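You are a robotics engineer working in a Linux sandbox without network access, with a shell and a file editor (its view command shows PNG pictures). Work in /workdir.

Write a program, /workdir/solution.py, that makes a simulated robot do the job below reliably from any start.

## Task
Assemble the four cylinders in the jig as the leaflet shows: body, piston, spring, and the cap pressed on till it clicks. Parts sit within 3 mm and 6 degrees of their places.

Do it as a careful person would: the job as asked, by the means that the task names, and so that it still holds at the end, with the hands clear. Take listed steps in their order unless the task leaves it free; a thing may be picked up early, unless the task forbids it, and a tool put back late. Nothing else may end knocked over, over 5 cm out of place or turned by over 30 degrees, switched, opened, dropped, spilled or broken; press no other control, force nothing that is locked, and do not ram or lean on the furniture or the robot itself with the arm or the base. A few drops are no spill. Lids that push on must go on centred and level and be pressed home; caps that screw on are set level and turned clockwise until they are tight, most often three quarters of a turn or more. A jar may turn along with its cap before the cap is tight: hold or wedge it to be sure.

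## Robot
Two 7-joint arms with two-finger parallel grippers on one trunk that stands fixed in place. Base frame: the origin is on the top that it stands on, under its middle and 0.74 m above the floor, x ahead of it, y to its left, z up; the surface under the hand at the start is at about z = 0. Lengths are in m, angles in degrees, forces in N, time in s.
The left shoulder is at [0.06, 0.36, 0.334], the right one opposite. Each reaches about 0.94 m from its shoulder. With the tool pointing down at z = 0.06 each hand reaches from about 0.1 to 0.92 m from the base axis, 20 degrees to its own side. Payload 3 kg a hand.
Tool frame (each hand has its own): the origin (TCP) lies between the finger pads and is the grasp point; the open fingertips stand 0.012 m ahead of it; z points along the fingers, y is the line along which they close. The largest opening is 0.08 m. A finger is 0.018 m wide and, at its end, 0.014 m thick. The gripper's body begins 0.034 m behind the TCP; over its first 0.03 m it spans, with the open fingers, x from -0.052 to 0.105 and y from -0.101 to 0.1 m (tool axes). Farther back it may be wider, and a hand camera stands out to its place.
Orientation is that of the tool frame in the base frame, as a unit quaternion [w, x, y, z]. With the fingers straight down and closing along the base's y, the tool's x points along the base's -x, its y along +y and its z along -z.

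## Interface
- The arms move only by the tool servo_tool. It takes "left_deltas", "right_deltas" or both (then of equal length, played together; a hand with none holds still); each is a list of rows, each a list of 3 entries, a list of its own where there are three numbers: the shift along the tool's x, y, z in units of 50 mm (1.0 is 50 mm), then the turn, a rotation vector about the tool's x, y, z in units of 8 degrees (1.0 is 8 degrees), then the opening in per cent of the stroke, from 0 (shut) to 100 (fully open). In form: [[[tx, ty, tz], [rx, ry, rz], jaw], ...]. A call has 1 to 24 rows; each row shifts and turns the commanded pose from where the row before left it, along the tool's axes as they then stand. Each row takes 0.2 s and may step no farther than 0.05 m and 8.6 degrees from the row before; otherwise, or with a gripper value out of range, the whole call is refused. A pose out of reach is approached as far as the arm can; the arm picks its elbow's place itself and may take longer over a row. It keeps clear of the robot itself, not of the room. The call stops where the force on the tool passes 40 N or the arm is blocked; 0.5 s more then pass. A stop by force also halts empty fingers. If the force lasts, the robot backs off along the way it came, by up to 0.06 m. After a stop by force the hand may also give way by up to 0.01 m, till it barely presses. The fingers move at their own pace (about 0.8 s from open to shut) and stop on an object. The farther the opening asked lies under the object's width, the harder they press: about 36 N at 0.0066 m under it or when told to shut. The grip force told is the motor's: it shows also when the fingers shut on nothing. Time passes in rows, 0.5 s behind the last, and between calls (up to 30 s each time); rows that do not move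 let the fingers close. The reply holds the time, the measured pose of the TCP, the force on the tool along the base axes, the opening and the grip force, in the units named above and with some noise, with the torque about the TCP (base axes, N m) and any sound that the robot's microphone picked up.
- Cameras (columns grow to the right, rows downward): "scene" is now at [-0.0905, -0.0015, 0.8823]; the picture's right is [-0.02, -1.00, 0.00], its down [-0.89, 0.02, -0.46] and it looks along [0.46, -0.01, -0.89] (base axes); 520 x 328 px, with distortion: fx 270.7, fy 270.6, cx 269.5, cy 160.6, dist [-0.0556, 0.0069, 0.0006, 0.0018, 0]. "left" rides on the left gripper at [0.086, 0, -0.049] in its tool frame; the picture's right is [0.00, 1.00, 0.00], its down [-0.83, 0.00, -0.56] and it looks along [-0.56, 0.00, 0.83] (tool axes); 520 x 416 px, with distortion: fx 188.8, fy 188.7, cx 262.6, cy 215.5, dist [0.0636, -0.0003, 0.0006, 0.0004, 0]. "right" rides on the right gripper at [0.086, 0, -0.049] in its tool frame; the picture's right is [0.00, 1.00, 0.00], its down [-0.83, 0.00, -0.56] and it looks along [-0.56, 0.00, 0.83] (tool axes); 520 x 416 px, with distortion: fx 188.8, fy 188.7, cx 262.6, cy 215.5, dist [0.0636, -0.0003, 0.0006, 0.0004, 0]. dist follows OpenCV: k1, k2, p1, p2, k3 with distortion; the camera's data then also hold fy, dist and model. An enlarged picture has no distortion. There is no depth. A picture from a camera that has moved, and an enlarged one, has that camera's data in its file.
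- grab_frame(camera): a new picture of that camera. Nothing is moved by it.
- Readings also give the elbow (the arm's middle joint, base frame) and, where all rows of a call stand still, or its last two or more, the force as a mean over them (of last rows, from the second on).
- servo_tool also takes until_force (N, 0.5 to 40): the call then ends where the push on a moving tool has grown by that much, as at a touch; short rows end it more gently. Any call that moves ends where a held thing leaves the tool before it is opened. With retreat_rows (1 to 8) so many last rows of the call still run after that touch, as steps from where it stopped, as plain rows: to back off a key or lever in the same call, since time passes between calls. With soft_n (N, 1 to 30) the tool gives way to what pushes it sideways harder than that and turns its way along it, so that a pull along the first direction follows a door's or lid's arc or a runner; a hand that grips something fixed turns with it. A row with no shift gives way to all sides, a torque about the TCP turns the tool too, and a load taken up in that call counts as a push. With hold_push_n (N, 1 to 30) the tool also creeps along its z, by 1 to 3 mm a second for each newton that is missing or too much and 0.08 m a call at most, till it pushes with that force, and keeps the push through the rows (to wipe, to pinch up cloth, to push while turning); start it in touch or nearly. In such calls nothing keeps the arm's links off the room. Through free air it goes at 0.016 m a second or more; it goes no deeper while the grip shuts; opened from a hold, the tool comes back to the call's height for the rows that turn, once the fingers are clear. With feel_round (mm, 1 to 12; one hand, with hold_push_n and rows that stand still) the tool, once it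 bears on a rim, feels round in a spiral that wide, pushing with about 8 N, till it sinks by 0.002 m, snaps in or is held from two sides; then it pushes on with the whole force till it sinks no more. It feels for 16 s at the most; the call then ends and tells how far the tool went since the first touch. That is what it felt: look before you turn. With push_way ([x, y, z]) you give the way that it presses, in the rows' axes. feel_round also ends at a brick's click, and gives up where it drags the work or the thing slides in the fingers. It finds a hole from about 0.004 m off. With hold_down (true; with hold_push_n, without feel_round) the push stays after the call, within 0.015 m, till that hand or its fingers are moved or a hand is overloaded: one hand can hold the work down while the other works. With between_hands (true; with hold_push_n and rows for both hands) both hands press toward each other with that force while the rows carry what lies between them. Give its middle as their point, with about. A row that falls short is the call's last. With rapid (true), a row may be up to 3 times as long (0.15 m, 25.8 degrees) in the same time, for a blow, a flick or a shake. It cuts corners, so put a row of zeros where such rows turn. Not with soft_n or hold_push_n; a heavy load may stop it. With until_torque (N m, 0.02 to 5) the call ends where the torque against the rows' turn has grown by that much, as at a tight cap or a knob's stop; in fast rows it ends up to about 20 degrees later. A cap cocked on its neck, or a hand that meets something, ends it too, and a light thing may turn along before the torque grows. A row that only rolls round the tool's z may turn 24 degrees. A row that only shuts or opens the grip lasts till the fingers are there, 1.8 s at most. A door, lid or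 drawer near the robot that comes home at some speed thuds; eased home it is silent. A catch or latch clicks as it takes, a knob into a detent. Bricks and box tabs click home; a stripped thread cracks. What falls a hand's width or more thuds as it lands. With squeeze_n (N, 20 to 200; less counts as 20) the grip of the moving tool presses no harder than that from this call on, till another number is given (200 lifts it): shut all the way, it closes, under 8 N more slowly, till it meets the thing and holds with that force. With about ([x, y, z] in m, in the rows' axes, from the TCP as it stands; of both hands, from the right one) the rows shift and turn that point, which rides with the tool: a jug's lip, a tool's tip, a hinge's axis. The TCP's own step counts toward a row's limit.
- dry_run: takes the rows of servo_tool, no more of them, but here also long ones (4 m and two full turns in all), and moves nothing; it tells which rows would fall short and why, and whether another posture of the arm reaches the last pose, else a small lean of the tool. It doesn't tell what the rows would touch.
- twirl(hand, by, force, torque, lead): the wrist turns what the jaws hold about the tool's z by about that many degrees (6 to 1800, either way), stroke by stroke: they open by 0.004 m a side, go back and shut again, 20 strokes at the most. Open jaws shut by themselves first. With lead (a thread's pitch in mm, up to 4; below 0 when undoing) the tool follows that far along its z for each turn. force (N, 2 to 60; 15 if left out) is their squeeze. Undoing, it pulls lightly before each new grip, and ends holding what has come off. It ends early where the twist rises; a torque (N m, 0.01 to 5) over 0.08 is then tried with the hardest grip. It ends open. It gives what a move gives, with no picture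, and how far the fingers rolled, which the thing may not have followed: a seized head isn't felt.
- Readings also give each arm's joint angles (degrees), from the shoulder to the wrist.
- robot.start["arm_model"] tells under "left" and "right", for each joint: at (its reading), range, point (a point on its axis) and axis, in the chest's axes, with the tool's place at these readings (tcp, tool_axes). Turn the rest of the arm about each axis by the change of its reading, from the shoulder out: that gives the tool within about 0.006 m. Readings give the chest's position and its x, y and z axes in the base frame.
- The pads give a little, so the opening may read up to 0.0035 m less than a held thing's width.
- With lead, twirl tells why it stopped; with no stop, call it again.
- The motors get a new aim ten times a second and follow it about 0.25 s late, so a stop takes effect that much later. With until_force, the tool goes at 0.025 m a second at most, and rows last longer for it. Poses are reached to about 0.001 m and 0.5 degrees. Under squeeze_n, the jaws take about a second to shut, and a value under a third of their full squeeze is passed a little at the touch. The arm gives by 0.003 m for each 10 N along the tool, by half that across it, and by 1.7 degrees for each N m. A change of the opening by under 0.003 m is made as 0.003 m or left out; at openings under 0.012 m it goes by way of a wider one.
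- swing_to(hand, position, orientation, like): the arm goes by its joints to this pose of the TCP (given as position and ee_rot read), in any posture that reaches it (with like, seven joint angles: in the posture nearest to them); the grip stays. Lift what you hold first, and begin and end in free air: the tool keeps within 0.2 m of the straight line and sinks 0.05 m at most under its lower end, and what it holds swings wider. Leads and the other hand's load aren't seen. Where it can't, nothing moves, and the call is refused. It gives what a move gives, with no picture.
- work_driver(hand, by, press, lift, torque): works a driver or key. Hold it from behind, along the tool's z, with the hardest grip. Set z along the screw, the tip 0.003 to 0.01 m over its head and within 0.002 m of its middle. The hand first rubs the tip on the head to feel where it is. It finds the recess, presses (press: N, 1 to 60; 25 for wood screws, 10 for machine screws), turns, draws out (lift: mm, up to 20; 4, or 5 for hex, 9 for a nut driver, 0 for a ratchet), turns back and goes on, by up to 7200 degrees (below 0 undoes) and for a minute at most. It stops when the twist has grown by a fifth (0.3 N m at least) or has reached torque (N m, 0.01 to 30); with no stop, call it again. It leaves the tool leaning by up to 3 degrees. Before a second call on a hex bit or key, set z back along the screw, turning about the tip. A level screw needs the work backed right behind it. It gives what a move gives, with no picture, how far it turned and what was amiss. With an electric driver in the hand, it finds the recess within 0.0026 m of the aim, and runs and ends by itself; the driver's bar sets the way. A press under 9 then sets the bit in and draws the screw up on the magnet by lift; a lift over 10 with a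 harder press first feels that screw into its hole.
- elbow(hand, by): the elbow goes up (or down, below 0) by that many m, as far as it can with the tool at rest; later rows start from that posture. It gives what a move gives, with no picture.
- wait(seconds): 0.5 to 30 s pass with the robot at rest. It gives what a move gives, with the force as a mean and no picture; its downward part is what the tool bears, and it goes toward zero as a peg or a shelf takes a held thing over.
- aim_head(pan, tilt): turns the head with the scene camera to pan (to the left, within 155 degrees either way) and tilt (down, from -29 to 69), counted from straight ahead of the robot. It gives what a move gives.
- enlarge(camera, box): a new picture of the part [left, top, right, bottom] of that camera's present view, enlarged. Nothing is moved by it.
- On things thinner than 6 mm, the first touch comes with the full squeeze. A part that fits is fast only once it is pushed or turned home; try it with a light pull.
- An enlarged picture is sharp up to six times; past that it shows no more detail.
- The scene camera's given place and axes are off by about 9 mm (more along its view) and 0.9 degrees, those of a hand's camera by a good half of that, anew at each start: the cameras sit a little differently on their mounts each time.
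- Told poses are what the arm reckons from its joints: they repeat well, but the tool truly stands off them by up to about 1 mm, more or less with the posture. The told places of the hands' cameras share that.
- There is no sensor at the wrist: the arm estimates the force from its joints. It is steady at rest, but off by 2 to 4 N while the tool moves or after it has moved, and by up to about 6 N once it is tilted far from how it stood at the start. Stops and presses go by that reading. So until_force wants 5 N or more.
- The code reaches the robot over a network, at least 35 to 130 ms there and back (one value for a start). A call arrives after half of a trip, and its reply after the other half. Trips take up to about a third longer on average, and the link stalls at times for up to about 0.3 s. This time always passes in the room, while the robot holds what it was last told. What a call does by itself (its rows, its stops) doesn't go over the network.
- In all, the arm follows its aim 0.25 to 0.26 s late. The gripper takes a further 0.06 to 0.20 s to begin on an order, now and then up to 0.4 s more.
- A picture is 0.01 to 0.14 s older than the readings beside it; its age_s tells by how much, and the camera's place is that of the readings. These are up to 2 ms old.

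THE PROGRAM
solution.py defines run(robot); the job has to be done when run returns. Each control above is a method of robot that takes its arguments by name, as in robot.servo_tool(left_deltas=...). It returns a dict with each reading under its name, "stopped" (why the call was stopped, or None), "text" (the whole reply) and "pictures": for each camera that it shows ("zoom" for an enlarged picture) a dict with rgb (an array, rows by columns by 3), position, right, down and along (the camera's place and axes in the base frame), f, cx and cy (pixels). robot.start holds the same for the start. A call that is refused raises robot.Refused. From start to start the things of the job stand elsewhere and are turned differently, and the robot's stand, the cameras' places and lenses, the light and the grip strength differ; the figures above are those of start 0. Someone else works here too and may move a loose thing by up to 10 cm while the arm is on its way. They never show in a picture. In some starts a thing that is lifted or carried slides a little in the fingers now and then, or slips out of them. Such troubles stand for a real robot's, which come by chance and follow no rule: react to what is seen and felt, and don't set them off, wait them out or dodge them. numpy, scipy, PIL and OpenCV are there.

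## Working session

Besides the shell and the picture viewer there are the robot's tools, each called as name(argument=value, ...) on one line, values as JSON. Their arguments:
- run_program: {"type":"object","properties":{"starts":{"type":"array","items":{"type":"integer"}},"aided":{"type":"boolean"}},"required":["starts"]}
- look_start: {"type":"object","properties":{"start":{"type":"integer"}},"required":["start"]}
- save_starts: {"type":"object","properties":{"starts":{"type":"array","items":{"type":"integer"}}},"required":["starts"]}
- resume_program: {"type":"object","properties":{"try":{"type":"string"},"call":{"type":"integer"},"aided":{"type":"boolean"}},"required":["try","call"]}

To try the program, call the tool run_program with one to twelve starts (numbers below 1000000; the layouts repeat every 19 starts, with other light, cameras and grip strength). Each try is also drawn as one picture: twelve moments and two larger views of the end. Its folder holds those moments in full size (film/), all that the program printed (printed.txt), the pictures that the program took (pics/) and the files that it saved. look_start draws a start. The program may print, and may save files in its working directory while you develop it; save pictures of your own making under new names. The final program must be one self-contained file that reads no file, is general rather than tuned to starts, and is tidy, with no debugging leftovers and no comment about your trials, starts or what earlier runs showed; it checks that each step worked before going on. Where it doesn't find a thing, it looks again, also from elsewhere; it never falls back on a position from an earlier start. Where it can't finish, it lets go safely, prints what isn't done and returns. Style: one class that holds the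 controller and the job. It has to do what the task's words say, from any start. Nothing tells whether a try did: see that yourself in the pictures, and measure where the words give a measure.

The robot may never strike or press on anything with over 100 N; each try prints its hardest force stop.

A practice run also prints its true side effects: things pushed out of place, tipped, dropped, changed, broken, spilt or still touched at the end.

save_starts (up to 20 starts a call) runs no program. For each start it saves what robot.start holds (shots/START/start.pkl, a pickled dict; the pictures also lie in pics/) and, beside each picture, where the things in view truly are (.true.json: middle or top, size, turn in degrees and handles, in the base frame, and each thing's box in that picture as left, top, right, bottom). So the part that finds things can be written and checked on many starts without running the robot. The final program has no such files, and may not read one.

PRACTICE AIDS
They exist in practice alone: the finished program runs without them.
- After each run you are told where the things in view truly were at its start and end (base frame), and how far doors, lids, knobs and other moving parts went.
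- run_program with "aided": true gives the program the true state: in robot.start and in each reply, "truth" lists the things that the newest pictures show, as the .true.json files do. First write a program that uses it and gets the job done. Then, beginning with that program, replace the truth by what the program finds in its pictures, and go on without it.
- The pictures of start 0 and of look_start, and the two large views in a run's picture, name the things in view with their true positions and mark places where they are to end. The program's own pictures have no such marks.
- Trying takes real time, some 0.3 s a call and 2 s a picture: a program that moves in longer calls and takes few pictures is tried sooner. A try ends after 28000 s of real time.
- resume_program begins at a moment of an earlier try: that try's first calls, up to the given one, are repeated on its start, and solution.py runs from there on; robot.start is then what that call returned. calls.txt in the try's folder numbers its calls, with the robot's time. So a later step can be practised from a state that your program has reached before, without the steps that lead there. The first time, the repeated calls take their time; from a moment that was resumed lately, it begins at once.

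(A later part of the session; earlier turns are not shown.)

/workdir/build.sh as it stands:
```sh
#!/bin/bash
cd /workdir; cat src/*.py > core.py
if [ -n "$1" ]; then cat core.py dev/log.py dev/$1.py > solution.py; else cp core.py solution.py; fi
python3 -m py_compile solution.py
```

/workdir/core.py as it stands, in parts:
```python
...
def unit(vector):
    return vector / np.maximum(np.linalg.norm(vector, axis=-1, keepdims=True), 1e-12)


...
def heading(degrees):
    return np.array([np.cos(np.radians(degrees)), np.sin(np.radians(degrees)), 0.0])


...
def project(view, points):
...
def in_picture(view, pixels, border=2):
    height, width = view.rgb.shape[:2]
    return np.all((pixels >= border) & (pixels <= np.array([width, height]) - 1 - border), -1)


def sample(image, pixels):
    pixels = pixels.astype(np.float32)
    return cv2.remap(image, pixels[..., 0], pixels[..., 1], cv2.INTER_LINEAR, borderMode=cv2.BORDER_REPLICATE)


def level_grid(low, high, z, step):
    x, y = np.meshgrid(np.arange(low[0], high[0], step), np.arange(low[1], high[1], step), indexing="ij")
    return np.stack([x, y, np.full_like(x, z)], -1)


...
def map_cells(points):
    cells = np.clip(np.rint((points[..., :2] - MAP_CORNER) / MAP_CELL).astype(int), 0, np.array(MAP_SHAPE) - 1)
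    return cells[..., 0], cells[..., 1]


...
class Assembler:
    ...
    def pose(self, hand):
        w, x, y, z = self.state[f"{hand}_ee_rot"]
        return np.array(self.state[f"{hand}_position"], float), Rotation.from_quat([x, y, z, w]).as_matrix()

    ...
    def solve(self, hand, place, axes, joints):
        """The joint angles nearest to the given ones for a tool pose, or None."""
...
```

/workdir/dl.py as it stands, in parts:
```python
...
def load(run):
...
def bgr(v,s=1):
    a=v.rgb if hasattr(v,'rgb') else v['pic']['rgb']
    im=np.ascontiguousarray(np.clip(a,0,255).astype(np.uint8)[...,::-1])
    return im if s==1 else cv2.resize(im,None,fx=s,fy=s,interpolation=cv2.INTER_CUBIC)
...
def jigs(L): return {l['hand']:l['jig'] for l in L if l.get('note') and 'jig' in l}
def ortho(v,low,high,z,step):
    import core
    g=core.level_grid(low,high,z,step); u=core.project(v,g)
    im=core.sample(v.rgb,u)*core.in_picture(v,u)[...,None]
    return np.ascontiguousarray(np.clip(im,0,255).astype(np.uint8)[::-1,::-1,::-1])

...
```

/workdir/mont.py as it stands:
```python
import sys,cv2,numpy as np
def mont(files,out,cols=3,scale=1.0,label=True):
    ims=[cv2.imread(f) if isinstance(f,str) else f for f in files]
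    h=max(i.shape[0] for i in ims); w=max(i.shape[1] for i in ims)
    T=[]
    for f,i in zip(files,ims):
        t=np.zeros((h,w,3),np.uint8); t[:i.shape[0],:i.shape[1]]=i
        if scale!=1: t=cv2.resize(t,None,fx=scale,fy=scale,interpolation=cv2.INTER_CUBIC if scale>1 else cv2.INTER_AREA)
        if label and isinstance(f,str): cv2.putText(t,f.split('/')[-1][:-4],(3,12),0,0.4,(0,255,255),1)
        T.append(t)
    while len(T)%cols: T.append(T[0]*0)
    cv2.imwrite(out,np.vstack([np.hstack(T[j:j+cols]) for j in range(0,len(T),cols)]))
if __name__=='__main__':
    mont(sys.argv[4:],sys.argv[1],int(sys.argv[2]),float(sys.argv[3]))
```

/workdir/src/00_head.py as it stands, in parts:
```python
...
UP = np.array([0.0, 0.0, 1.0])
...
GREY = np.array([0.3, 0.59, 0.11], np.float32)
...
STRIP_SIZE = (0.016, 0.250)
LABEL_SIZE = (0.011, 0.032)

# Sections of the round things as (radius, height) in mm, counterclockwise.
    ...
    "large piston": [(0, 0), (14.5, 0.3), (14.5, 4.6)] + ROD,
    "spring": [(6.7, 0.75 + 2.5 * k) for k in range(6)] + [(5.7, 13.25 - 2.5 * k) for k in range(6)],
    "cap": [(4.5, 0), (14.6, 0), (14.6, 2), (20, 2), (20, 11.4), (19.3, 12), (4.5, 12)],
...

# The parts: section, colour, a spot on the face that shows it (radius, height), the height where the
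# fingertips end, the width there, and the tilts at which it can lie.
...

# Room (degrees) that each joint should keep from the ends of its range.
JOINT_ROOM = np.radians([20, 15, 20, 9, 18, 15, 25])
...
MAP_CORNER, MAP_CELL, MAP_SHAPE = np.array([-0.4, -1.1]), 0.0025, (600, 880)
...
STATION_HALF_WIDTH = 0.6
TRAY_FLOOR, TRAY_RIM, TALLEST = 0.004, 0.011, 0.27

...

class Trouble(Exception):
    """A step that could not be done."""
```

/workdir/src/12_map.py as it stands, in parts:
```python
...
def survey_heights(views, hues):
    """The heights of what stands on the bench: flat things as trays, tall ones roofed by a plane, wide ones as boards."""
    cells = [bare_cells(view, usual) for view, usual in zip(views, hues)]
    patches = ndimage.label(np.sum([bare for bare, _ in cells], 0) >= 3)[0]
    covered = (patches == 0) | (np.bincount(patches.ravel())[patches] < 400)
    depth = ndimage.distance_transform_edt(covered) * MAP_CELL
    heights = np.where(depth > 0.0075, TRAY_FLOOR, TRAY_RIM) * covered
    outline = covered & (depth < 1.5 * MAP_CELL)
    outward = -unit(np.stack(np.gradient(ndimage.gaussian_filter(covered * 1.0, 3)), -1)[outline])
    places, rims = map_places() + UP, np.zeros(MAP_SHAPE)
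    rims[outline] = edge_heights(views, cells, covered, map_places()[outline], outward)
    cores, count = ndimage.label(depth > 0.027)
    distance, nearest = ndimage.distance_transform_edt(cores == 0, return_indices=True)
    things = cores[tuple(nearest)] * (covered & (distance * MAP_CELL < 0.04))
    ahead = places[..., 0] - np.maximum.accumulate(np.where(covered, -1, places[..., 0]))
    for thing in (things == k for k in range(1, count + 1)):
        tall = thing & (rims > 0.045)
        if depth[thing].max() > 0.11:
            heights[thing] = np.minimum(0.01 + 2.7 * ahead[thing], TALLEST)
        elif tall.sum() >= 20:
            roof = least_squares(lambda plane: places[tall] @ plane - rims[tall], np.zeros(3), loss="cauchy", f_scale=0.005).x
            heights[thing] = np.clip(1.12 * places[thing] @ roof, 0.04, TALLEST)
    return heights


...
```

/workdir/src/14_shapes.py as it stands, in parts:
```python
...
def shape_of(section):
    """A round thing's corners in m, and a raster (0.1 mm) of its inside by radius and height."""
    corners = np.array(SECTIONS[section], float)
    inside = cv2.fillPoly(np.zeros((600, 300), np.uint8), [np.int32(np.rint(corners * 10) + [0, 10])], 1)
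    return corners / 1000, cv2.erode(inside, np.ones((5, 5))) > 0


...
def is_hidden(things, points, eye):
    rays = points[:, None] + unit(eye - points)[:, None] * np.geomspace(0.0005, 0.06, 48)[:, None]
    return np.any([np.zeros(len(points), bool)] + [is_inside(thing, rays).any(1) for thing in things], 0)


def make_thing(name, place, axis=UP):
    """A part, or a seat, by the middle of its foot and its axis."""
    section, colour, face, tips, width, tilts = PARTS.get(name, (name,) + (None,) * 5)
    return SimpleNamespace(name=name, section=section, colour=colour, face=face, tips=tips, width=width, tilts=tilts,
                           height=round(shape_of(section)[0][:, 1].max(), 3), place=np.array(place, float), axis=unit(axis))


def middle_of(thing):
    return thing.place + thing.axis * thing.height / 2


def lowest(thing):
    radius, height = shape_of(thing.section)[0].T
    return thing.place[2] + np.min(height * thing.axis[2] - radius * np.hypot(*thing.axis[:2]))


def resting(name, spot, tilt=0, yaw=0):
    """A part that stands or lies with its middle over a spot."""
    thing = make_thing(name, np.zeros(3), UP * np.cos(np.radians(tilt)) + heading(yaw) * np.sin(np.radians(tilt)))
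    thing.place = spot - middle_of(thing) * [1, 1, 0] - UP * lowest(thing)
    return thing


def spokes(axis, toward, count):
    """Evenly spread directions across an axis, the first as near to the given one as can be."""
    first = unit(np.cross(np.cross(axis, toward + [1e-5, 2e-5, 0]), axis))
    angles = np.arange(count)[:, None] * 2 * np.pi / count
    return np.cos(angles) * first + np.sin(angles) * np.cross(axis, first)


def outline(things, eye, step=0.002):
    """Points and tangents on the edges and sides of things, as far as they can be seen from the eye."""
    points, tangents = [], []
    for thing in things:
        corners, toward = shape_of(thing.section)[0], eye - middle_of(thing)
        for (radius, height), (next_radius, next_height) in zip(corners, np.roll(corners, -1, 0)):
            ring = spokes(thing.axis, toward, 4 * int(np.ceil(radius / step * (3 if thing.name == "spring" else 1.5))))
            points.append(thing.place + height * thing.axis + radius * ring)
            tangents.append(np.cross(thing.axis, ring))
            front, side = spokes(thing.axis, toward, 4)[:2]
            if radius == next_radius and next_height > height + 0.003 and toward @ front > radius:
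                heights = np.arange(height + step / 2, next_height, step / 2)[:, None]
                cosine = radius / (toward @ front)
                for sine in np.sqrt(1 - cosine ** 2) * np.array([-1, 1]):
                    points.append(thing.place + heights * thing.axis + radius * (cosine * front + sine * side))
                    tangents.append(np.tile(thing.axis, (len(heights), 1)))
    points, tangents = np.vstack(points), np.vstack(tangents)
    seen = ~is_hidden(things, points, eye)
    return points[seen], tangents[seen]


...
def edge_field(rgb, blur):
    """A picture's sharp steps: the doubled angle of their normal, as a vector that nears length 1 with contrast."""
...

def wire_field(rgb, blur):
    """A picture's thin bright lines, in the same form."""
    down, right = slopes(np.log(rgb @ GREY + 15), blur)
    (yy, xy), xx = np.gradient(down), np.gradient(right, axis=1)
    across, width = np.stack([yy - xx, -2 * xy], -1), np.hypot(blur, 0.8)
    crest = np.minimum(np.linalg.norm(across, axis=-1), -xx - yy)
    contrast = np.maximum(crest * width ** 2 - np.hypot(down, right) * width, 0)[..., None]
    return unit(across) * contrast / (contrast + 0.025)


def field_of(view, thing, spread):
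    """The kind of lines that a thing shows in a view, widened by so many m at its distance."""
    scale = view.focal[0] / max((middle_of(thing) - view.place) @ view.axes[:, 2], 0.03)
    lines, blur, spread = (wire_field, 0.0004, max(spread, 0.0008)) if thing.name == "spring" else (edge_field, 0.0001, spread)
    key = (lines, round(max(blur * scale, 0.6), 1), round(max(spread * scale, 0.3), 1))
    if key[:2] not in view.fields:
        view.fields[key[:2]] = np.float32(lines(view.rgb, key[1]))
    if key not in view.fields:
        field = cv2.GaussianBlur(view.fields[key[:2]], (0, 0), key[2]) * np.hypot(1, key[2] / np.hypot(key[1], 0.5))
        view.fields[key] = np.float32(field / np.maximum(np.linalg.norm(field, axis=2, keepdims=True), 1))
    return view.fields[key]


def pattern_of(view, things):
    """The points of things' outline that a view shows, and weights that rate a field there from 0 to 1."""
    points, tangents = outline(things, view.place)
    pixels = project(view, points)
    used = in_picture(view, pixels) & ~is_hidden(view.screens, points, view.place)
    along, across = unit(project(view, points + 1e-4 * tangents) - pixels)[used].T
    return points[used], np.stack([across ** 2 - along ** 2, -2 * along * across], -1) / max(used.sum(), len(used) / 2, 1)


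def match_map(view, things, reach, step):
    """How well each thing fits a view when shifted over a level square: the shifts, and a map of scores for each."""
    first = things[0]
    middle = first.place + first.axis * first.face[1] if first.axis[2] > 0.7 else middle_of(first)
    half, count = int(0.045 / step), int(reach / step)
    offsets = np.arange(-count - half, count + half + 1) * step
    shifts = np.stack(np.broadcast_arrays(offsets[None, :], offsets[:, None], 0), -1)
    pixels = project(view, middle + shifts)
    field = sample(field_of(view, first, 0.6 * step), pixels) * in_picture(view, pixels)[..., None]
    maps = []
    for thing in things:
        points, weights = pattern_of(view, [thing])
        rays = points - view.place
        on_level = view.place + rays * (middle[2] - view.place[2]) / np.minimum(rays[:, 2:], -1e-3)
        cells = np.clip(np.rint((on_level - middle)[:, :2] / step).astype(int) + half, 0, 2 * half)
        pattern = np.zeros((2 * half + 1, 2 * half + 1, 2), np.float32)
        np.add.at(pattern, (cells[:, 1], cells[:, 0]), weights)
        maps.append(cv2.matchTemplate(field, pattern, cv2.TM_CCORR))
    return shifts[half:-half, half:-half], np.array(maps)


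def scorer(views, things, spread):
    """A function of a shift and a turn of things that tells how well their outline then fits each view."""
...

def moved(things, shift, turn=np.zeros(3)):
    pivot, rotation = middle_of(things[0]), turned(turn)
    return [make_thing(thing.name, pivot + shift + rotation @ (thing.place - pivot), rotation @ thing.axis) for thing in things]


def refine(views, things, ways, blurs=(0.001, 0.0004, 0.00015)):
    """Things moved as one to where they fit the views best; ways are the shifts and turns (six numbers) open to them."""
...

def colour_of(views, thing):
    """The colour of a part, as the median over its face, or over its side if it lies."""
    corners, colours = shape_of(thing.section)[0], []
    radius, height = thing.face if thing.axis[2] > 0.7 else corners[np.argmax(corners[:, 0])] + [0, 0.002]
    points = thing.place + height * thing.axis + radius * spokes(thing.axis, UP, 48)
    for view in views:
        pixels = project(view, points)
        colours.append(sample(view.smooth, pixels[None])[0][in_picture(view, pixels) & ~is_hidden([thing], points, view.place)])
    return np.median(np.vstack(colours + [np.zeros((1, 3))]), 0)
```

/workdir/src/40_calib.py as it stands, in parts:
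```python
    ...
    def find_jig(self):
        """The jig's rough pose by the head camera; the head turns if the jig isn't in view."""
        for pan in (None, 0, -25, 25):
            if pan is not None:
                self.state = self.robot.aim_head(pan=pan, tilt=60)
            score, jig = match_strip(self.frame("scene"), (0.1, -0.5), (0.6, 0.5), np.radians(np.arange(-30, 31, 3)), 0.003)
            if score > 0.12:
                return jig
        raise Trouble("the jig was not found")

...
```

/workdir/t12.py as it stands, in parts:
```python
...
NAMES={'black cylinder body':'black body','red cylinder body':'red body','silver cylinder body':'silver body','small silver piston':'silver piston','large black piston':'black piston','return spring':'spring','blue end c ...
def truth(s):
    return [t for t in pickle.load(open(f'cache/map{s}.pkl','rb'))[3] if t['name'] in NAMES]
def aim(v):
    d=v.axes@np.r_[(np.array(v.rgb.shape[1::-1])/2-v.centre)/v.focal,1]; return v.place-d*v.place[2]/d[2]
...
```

```bash
cd /workdir; cp -r src src_old3; python3 - <<'E'
import re
def sub(f,a,b,cnt=1):
    s=open(f).read(); assert a in s,(f,a); open(f,'w').write(s.replace(a,b) if cnt==0 else s.replace(a,b,cnt))
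h='src/00_head.py'; s=open(h).read()
i=s.index('# The parts: section'); j=s.index('# Room (degrees)')
s=s[:i]+'''# The parts: section, colour, a spot on the face that shows it (radius, height), the height of the grip,
# the width there, and the tilts at which it can lie.
PARTS = {
    "black body": ("narrow body", "black", (0.0175, 0.025), 0.022, 0.040, (90, 180)),
    "red body": ("wide body", "red", (0.0175, 0.025), 0.022, 0.040, (90, 180)),
    "silver body": ("wide body", "silver", (0.0175, 0.025), 0.022, 0.040, (90, 180)),
    "cap": ("cap", "blue", (0.012, 0.012), 0.0105, 0.040, (180,)),
    "silver piston": ("small piston", "silver", (0.008, 0.0046), 0.032, 0.008, (103,)),
    "black piston": ("large piston", "black", (0.010, 0.0046), 0.032, 0.008, (108,)),
    "spring": ("spring", "silver", (0.0062, 0.0135), 0.007, 0.014, (90,))}
COIL_PITCH = 0.0026

# Body, piston, spring and cap: the height of the part's foot where it can first touch, and where it is let go.
STEPS = [(0.019, 0.014), (0.039, 0.017), (0.056, 0.040), (0.056, 0.037)]
SPRING_AT_REST = 0.0216

'''+s[j:]
s=s.replace('''    "spring": [(6.7, 0.75 + 2.5 * k) for k in range(6)] + [(5.7, 13.25 - 2.5 * k) for k in range(6)],''','''    "spring": [(5.5, 0), (7, 0), (7, 14), (5.5, 14)],''')
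s=s[:s.index('\n\nclass Trouble')]
s=s.replace('TRAY_FLOOR, TRAY_RIM, TALLEST = 0.004, 0.011, 0.27','TRAY_FLOOR, TRAY_RIM, CHUTE_FLOOR, TALLEST = 0.004, 0.011, 0.028, 0.27')
s=s.replace('LABEL_SIZE = (0.011, 0.032)','LABEL_SIZE = (0.011, 0.032)\nJIG_PLATE = ((-0.012, -0.15), (0.075, 0.15))')
open(h,'w').write(s)
for f in ('src/15_fit.py','src/40_calib.py'): sub(f,'raise Trouble','raise RuntimeError',0)
f='src/14_shapes.py'; s=open(f).read()
i=s.index('def wire_field'); j=s.index('def pattern_of')
s=s[:i]+'''def field_of(view, thing, spread):
    """A view's edges, widened by so many m at a thing's distance."""
    scale = view.focal[0] / max((middle_of(thing) - view.place) @ view.axes[:, 2], 0.03)
    blur, spread = round(max(0.0001 * scale, 0.6), 1), round(max(spread * scale, 0.3), 1)
    if blur not in view.fields:
        view.fields[blur] = np.float32(edge_field(view.rgb, blur))
    if (blur, spread) not in view.fields:
        field = cv2.GaussianBlur(view.fields[blur], (0, 0), spread) * np.hypot(1, spread / np.hypot(blur, 0.5))
        view.fields[blur, spread] = np.float32(field / np.maximum(np.linalg.norm(field, axis=2, keepdims=True), 1))
    return view.fields[blur, spread]


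'''+s[j:]
s=s.replace('''section, colour, face, tips, width, tilts = PARTS''','''section, colour, face, grip, width, tilts = PARTS''').replace('tips=tips','grip=grip')
s=s.replace('''4 * int(np.ceil(radius / step * (3 if thing.name == "spring" else 1.5))))''','''4 * int(np.ceil(1.5 * radius / step)))''')
s=s.replace('''def outline(''','''def skin_of(thing):
    """Points all over a thing."""
    corners, around = shape_of(thing.section)[0], spokes(thing.axis, UP, 72)
    section = np.vstack([np.linspace(a, b, 2 + int(np.linalg.norm(b - a) / 0.002)) for a, b in zip(corners, np.roll(corners, -1, 0))])
    return np.vstack([thing.place + height * thing.axis + radius * around for radius, height in section])


def outline(''')
i=s.index('def colour_of')
s=s[:i].rstrip('\n')+'\n'
s=s.replace('''def moved(things''','''def carried(thing, place, axes):
    """A thing known in the tool's frame, with the tool at this pose."""
    return make_thing(thing.name, place + axes @ thing.place, axes @ thing.axis)


def in_tool(thing, place, axes):
    return make_thing(thing.name, (thing.place - place) @ axes, thing.axis @ axes)


def moved(things''')
open(f,'w').write(s)
sub('src/12_map.py','''    depth = ndimage.distance_transform_edt(covered) * MAP_CELL
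''','''    covered = cv2.morphologyEx(np.uint8(covered), cv2.MORPH_OPEN, cv2.getStructuringElement(cv2.MORPH_ELLIPSE, (11, 11))) > 0
    depth = ndimage.distance_transform_edt(covered) * MAP_CELL
''')
E
cat > src/16_find.py <<'E'


def colour_at(views, points, things=()):
    """The name of the colour that the views show at these points."""
    colours = [np.zeros((1, 3))]
    for view in views:
        pixels = project(view, points)
        shown = in_picture(view, pixels) & ~is_hidden(things, points, view.place)
        colours.append(sample(view.smooth, pixels[None])[0][shown] / np.median(view.rgb @ GREY))
    red, green, blue = colour = np.median(np.vstack(colours), 0)
    if red > 1.5 * max(green, blue):
        return "red"
    if blue > 1.8 * red:
        return "blue"
    return "black" if colour @ GREY < 0.78 else "silver"


def colour_of(views, thing):
    """The colour of a part's face, or of its side if it lies."""
    corners = shape_of(thing.section)[0]
    radius, height = thing.face if thing.axis[2] > 0.7 else corners[np.argmax(corners[:, 0])] + [0, 0.002]
    return colour_at(views, thing.place + height * thing.axis + radius * spokes(thing.axis, UP, 48), [thing])


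def ring_map(grey, step):
    """How much each cell is the middle of a bright ring of wire: a standing spring from above."""
    grey, scores = cv2.GaussianBlur(grey, (0, 0), 0.0005 / step), 0
    for way in spokes(UP, heading(0), 16)[:, :2]:
        inside, wire, outside = (np.roll(grey, np.rint(way * radius / step).astype(int), (0, 1))
                                 for radius in (0.0032, 0.0062, 0.0092))
        scores = scores + np.tanh(np.maximum(np.minimum(wire - inside, 2 * (wire - outside)) / 0.3, -0.3)) / 16
    return scores


def coil_map(grey, step, axis):
    """How much each cell is the middle of a short run of coils: a spring that lies along this axis."""
    grey = grey - cv2.GaussianBlur(grey, (0, 0), 0.00125 / step)
    phase = np.tensordot(axis[:2], np.indices(grey.shape), 1) * step * 2 * np.pi / COIL_PITCH
    wave = np.hypot(*(cv2.GaussianBlur(np.float32(grey * part(phase)), (0, 0), 0.0015 / step) for part in (np.cos, np.sin)))
    wave /= wave + 0.02
    around = level_grid((-0.016, -0.016), (0.016 + step / 2,) * 2, 0, step)
    along, across = abs(around @ axis), abs(around @ np.cross(UP, axis))
    inside, beside = np.uint8((along < 0.0045) & (across < 0.003)), np.float32((along < 0.005) & (abs(across - 0.013) < 0.002))
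    return cv2.erode(wave, inside) - cv2.filter2D(wave, -1, beside / beside.sum())


def spring_maps(view, springs, reach, step):
    """Like match_map, for springs, whose wire shows no clean outline."""
    shifts = level_grid((-reach - 0.016,) * 2, (reach + 0.016,) * 2, 0, step)
    stands = springs[0].axis[2] > 0.7
    pixels = project(view, middle_of(springs[0]) + UP * (0.0065 if stands else 0.004) + shifts)
    grey = np.log(sample(view.rgb, pixels).min(2) + 15)
    maps = np.array([ring_map(grey, step) if stands else coil_map(grey, step, spring.axis) for spring in springs])
    inner = slice(int(0.016 / step), -int(0.016 / step))
    return shifts[inner, inner], (maps * in_picture(view, pixels, 16))[:, inner, inner]


def sightings(view, things, reach, step):
    """Where a view seems to show a part in one of these poses, shifted by up to reach: (score, part), best first."""
    is_spring = things[0].name == "spring"
    shifts, maps = spring_maps(view, things, reach, step / 2) if is_spring else match_map(view, things, reach, step)
    best, seen = maps.max(0), []
    for row, column in np.argwhere((best == ndimage.maximum_filter(best, 25 if is_spring else 15)) & (best > 0.3)):
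        near = np.s_[max(row - 8, 0):row + 9, max(column - 8, 0):column + 9]
        weights = np.maximum(best[near] - 0.8 * best[row, column], 0)
        shift = np.tensordot(weights, shifts[near], 2) / weights.sum()
        seen.append((float(best[row, column]), moved([things[np.argmax(maps[:, row, column])]], shift)[0]))
    return sorted(seen, key=lambda sighting: -sighting[0])


def poses_of(name, spot, tilt):
    """A part over a spot at one tilt, turned every way that looks different."""
    yaws = range(0, 180 if name == "spring" else 360, 15) if tilt % 180 else [0]
    return [resting(name, spot, tilt, yaw) for yaw in yaws]


def free_ways(thing):
    """The shifts, and for a part that lies the turn, that are open to it."""
    return np.vstack([np.eye(6)[:3]] + [np.r_[0, 0, 0, UP / 0.02]] * int(abs(thing.axis[2]) < 0.7))


def gap(first, second):
    return np.linalg.norm((middle_of(first) - middle_of(second))[:2])


def crossing(rays):
    """The point nearest to some lines of sight, each given as the eye and a point on it."""
    across = [np.eye(3) - np.outer(*[unit(point - eye)] * 2) for eye, point in rays]
    pulls = sum(matrix @ point for matrix, (_, point) in zip(across, rays))
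    return np.linalg.solve(sum(across) + 1e-3 * np.eye(3), pulls + 1e-3 * rays[0][1])


def find_parts(tiles, name, tilt, is_open):
    """The parts of one kind, at one tilt, that overlapping views from above show: (score, part), best first."""
    floors = (0.003, CHUTE_FLOOR) if "body" in name else (0.003,)
    seen = [(score, thing, tile) for tile in tiles for floor in floors
            for score, thing in sightings(tile, poses_of(name, tile.spot + UP * floor, tilt), tile.reach, 0.001) if is_open(thing)]
    seen.sort(key=lambda sighting: -sighting[0])
    found = []
    for _ in range(25):
        if not seen:
            break
        score, thing, _ = seen[0]
        alike = [other for other in seen if gap(other[1], thing) < 0.007 and other[0] > 0.6 * score]
        seen = [other for other in seen if gap(other[1], thing) > 0.012]
        if name != "spring":
            views = [tile for tile in tiles if in_picture(tile, project(tile, thing.place), 20)]
            views = sorted(views, key=lambda tile: np.linalg.norm(tile.place - thing.place))[:4] or [alike[0][2]]
            thing, = refine(views, [thing], free_ways(thing), (0.001, 0.0005))
            score = scorer(views, [thing], 0.0005)().mean() * (colour_of(views, thing) == thing.colour)
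        elif not tilt:
            rays = [(tile.place, other.place + UP * other.face[1]) for _, other, tile in alike]
            thing = make_thing(name, crossing(rays) - UP * thing.face[1])
        if score > 0.45 and lowest(thing) > -0.004 and all(gap(thing, other) > 0.012 for _, other in found):
            found.append((score, thing))
    return sorted(found, key=lambda sighting: -sighting[0])
E
./build.sh; cat > t23.py <<'E'
from t12 import *
from multiprocessing import Pool
cv2.setNumThreads(1)
def one(s):
    L=load(f'cache/s{s}'); V=views(L,'tile'); T=truth(s); H,_,J,_=pickle.load(open(f'cache/map{s}.pkl','rb')); t0=time.time()
    for v in V: v.spot=aim(v)*[1,1,0]; v.reach=0.12
    low=ndimage.minimum_filter(H,9)<0.06; known=[]; out=[]; jig=J['left']
    def is_open(th):
        m=middle_of(th); l=(m-jig[:3])[:2]
        return low[map_cells(m)] and not (-0.005<l[0]<0.07 and abs(l[1])<0.14) and all(gap(th,k)>0.8*(k.width+th.width)/2+0.004 for k in known)
    for name,tilt in [(n,0) for n in PARTS]+[('spring',90)]:
        f=find_parts(V,name,tilt,is_open); o=[]
        for sc,th in f[:6]:
            t=min(T,key=lambda t:np.linalg.norm(np.array(t['centre'][:2])-middle_of(th)[:2])); d=(middle_of(th)-t['centre'])*1e3
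            ok=np.hypot(*d[:2])<6 and NAMES[t['name']]==name
            out.append((s,name,tilt,sc,ok,d))
            if sc>0.55 and name!='spring' or sc>0.65: known.append(th)
    print(s,'%.0fs'%(time.time()-t0),end=' ',flush=True)
    return out
if __name__=='__main__':
    O=sum(Pool(2).map(one,range(19)),[]); print()
    for key in sorted({o[1:3] for o in O}):
        g=[o for o in O if o[1:3]==key and o[4]]; b=[o for o in O if o[1:3]==key and not o[4]]
        n=sum(NAMES[t['name']]==key[0] and (t['tilt']>45)==(key[1]>45) for s in range(19) for t in truth(s))
        d=np.array([o[5] for o in g])
        print(key,len(g),'of',n,'scores',np.sort([o[3] for o in g])[:4].round(2),'d',d.min(0).round(1),d.max(0).round(1),'false',len(b),np.sort([o[3] for o in b])[::-1][:8].round(2))
E
python3 t23.py
```

```text
0 23s 3 24s 4 23s 1 25s 5 25s 2 25s 6 25s 9 25s 10 25s 7 25s 8 29s 11 30s 15 26s 12 28s 16 25s 13 29s 17 29s 14 29s 18 22s 
('black body', 0) 38 of 38 scores [0.61 0.62 0.63 0.64] d [-1.3 -0.8 -1.9] [1.4 1.4 0. ] false 0 []
('black piston', 0) 38 of 38 scores [0.52 0.55 0.55 0.58] d [-1.5 -1.  -2.5] [1.8 1.7 0.1] false 0 []
('cap', 0) 76 of 76 scores [0.57 0.6  0.61 0.63] d [-1.8 -1.3 -1.1] [1.7 1.7 1.9] false 0 []
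('red body', 0) 19 of 19 scores [0.62 0.65 0.66 0.66] d [-1.3 -1.1 -1.6] [ 1.4  1.5 -0.2] false 0 []
('silver body', 0) 19 of 19 scores [0.74 0.75 0.75 0.76] d [-1.4 -0.4 -1.5] [1.4 1.6 0.4] false 0 []
('silver piston', 0) 38 of 38 scores [0.61 0.65 0.65 0.66] d [-1.5 -1.4 -0.9] [1.7 2.1 1.1] false 0 []
('spring', 0) 54 of 65 scores [0.74 0.79 0.8  0.86] d [-1.4 -1.  -3.9] [1.5 1.9 3. ] false 0 []
('spring', 90) 11 of 11 scores [0.47 0.58 0.63 0.65] d [-3.4 -2.   0. ] [3.7 3.2 3. ] false 5 [0.53 0.52 0.49 0.47 0.46]
```

```bash
cd /workdir; cat > t24.py <<'E'
from t12 import *
rows=[]
for s in range(19):
    L=load(f'cache/s{s}'); V=views(L,'tile')
    for t in truth(s):
        if 'spring' not in t['name'] or t['tilt']: continue
        c=np.array(t['centre']); foot=c-UP*0.007; rays=[]; o=[]
        for v in V:
            if not in_picture(v,project(v,c),25): continue
            ss=sightings(v,[resting('spring',foot*[1,1,0]+UP*0.003)],0.008,0.001)
            if not ss: continue
            sc,th=ss[0]; top=th.place+UP*0.0135; sl=(top-v.place)[:2]/(v.place-top)[2]
            true=v.place+(foot+UP*0.0135-v.place)*(v.place-top)[2]/(v.place-foot-UP*0.0135)[2]
            e=(top-true)[:2]*1e3
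            rows.append((s,np.linalg.norm(sl),sc,e@unit(sl)))
rows=np.array(rows)
for lo in np.arange(0,0.6,0.1):
    r=rows[(rows[:,1]>=lo)&(rows[:,1]<lo+0.1)]
    if len(r): print('%.1f'%lo,len(r),'score',np.percentile(r[:,2],[0,10,50,90]).round(2),'radial',np.percentile(r[:,3],[0,10,50,90,100]).round(1))
E
python3 t24.py
```

```text
0.0 8 score [0.8  0.8  0.95 0.97] radial [-1.  -0.9 -0.4  0.6  0.8]
0.1 47 score [0.54 0.87 0.94 0.98] radial [-1.8 -1.3 -0.   0.8  1.1]
0.2 57 score [0.69 0.87 0.95 0.99] radial [-2.6 -2.  -0.7  0.3  1.3]
0.3 56 score [0.57 0.79 0.91 0.96] radial [-4.2 -2.9 -1.5  0.1  1.5]
0.4 42 score [0.58 0.68 0.84 0.93] radial [-4.2 -3.1 -1.6  0.5  1.5]
0.5 17 score [0.45 0.53 0.68 0.86] radial [-2.6 -2.4 -1.3  0.2  1.4]
```

```bash
cd /workdir; python3 - <<'E'
f='src/16_find.py'; s=open(f).read()
i=s.index('def crossing'); j=s.index('def find_parts')
s=s[:i]+s[j:]
s=s.replace('''        score, thing, _ = seen[0]
        alike = [other for other in seen if gap(other[1], thing) < 0.007 and other[0] > 0.6 * score]
''','''        score, thing, first = seen[0]
''').replace('or [alike[0][2]]','or [first]')
i=s.index('        elif not tilt:'); j=s.index('        if score > 0.45')
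s=s[:i]+s[j:]
s=s.replace('''    stands = springs[0].axis[2] > 0.7
    pixels = project(view, middle_of(springs[0]) + UP * (0.0065 if stands else 0.004) + shifts)
''','''    pixels = project(view, middle_of(springs[0]) + UP * 0.0035 + shifts)
''').replace('ring_map(grey, step) if stands else','ring_map(grey, step) if stands(spring) else')
s=s.replace('thing.face if thing.axis[2] > 0.7 else','thing.face if stands(thing) else')
open(f,'w').write(s)
f='src/14_shapes.py'; s=open(f).read()
s=s.replace('''def lowest(''','''def stands(thing):
    return thing.axis[2] > 0.7


def lowest(''').replace('if first.axis[2] > 0.7 else middle_of(first)','if first.face and stands(first) else middle_of(first)')
open(f,'w').write(s)
E
cat > t25.py <<'E'
from t12 import *
from mont import mont
ims=[]
for s in (0,8):
    L=load(f'cache/s{s}'); V=views(L,'tile'); J=jigs(L)['left']
    v=min(V,key=lambda v:np.linalg.norm(aim(v)[:2]-J[:2]-[0.04,0.06]))
    im=ortho(v,J[:2]+[-0.05,-0.02],J[:2]+[0.11,0.2],0.014,0.0004)
    for x in range(-40,110,10): cv2.line(im,(0,int((110-x)/0.4)),(8,int((110-x)/0.4)),(0,0,255)); cv2.putText(im,str(x),(10,int((110-x)/0.4)+4),0,0.35,(0,0,255))
    for y in range(0,200,20): cv2.line(im,(int((200-y)/0.4),0),(int((200-y)/0.4),8),(0,0,255)); cv2.putText(im,str(y),(int((200-y)/0.4)-8,20),0,0.35,(0,0,255))
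    ims.append(im)
L=load('cache/s8'); c=np.array([0.486,0.268,0.011])
V=[v for v in views(L,'tile')+views(L,'survey') if in_picture(v,project(v,c),25)]
V.sort(key=lambda v:-v.focal[0]/np.linalg.norm(v.place-c))
row=[]
for v in V[:8]:
    u=project(v,c); r=int(0.06*v.focal[0]/np.linalg.norm(v.place-c)); im=cv2.resize(cv2.getRectSubPix(bgr(v),(2*r,2*r),tuple(map(float,u))),(275,275),interpolation=cv2.INTER_CUBIC)
    cv2.putText(im,str(((v.place-c)[:2]).round(2)),(3,12),0,0.4,(0,0,255)); row.append(im)
cv2.imwrite('v/a.png',np.vstack([np.hstack(ims)[:,:1100],np.hstack(row[:4]),np.hstack(row[4:8])]))
E
./build.sh; python3 t25.py
```

```text
(no output)
```

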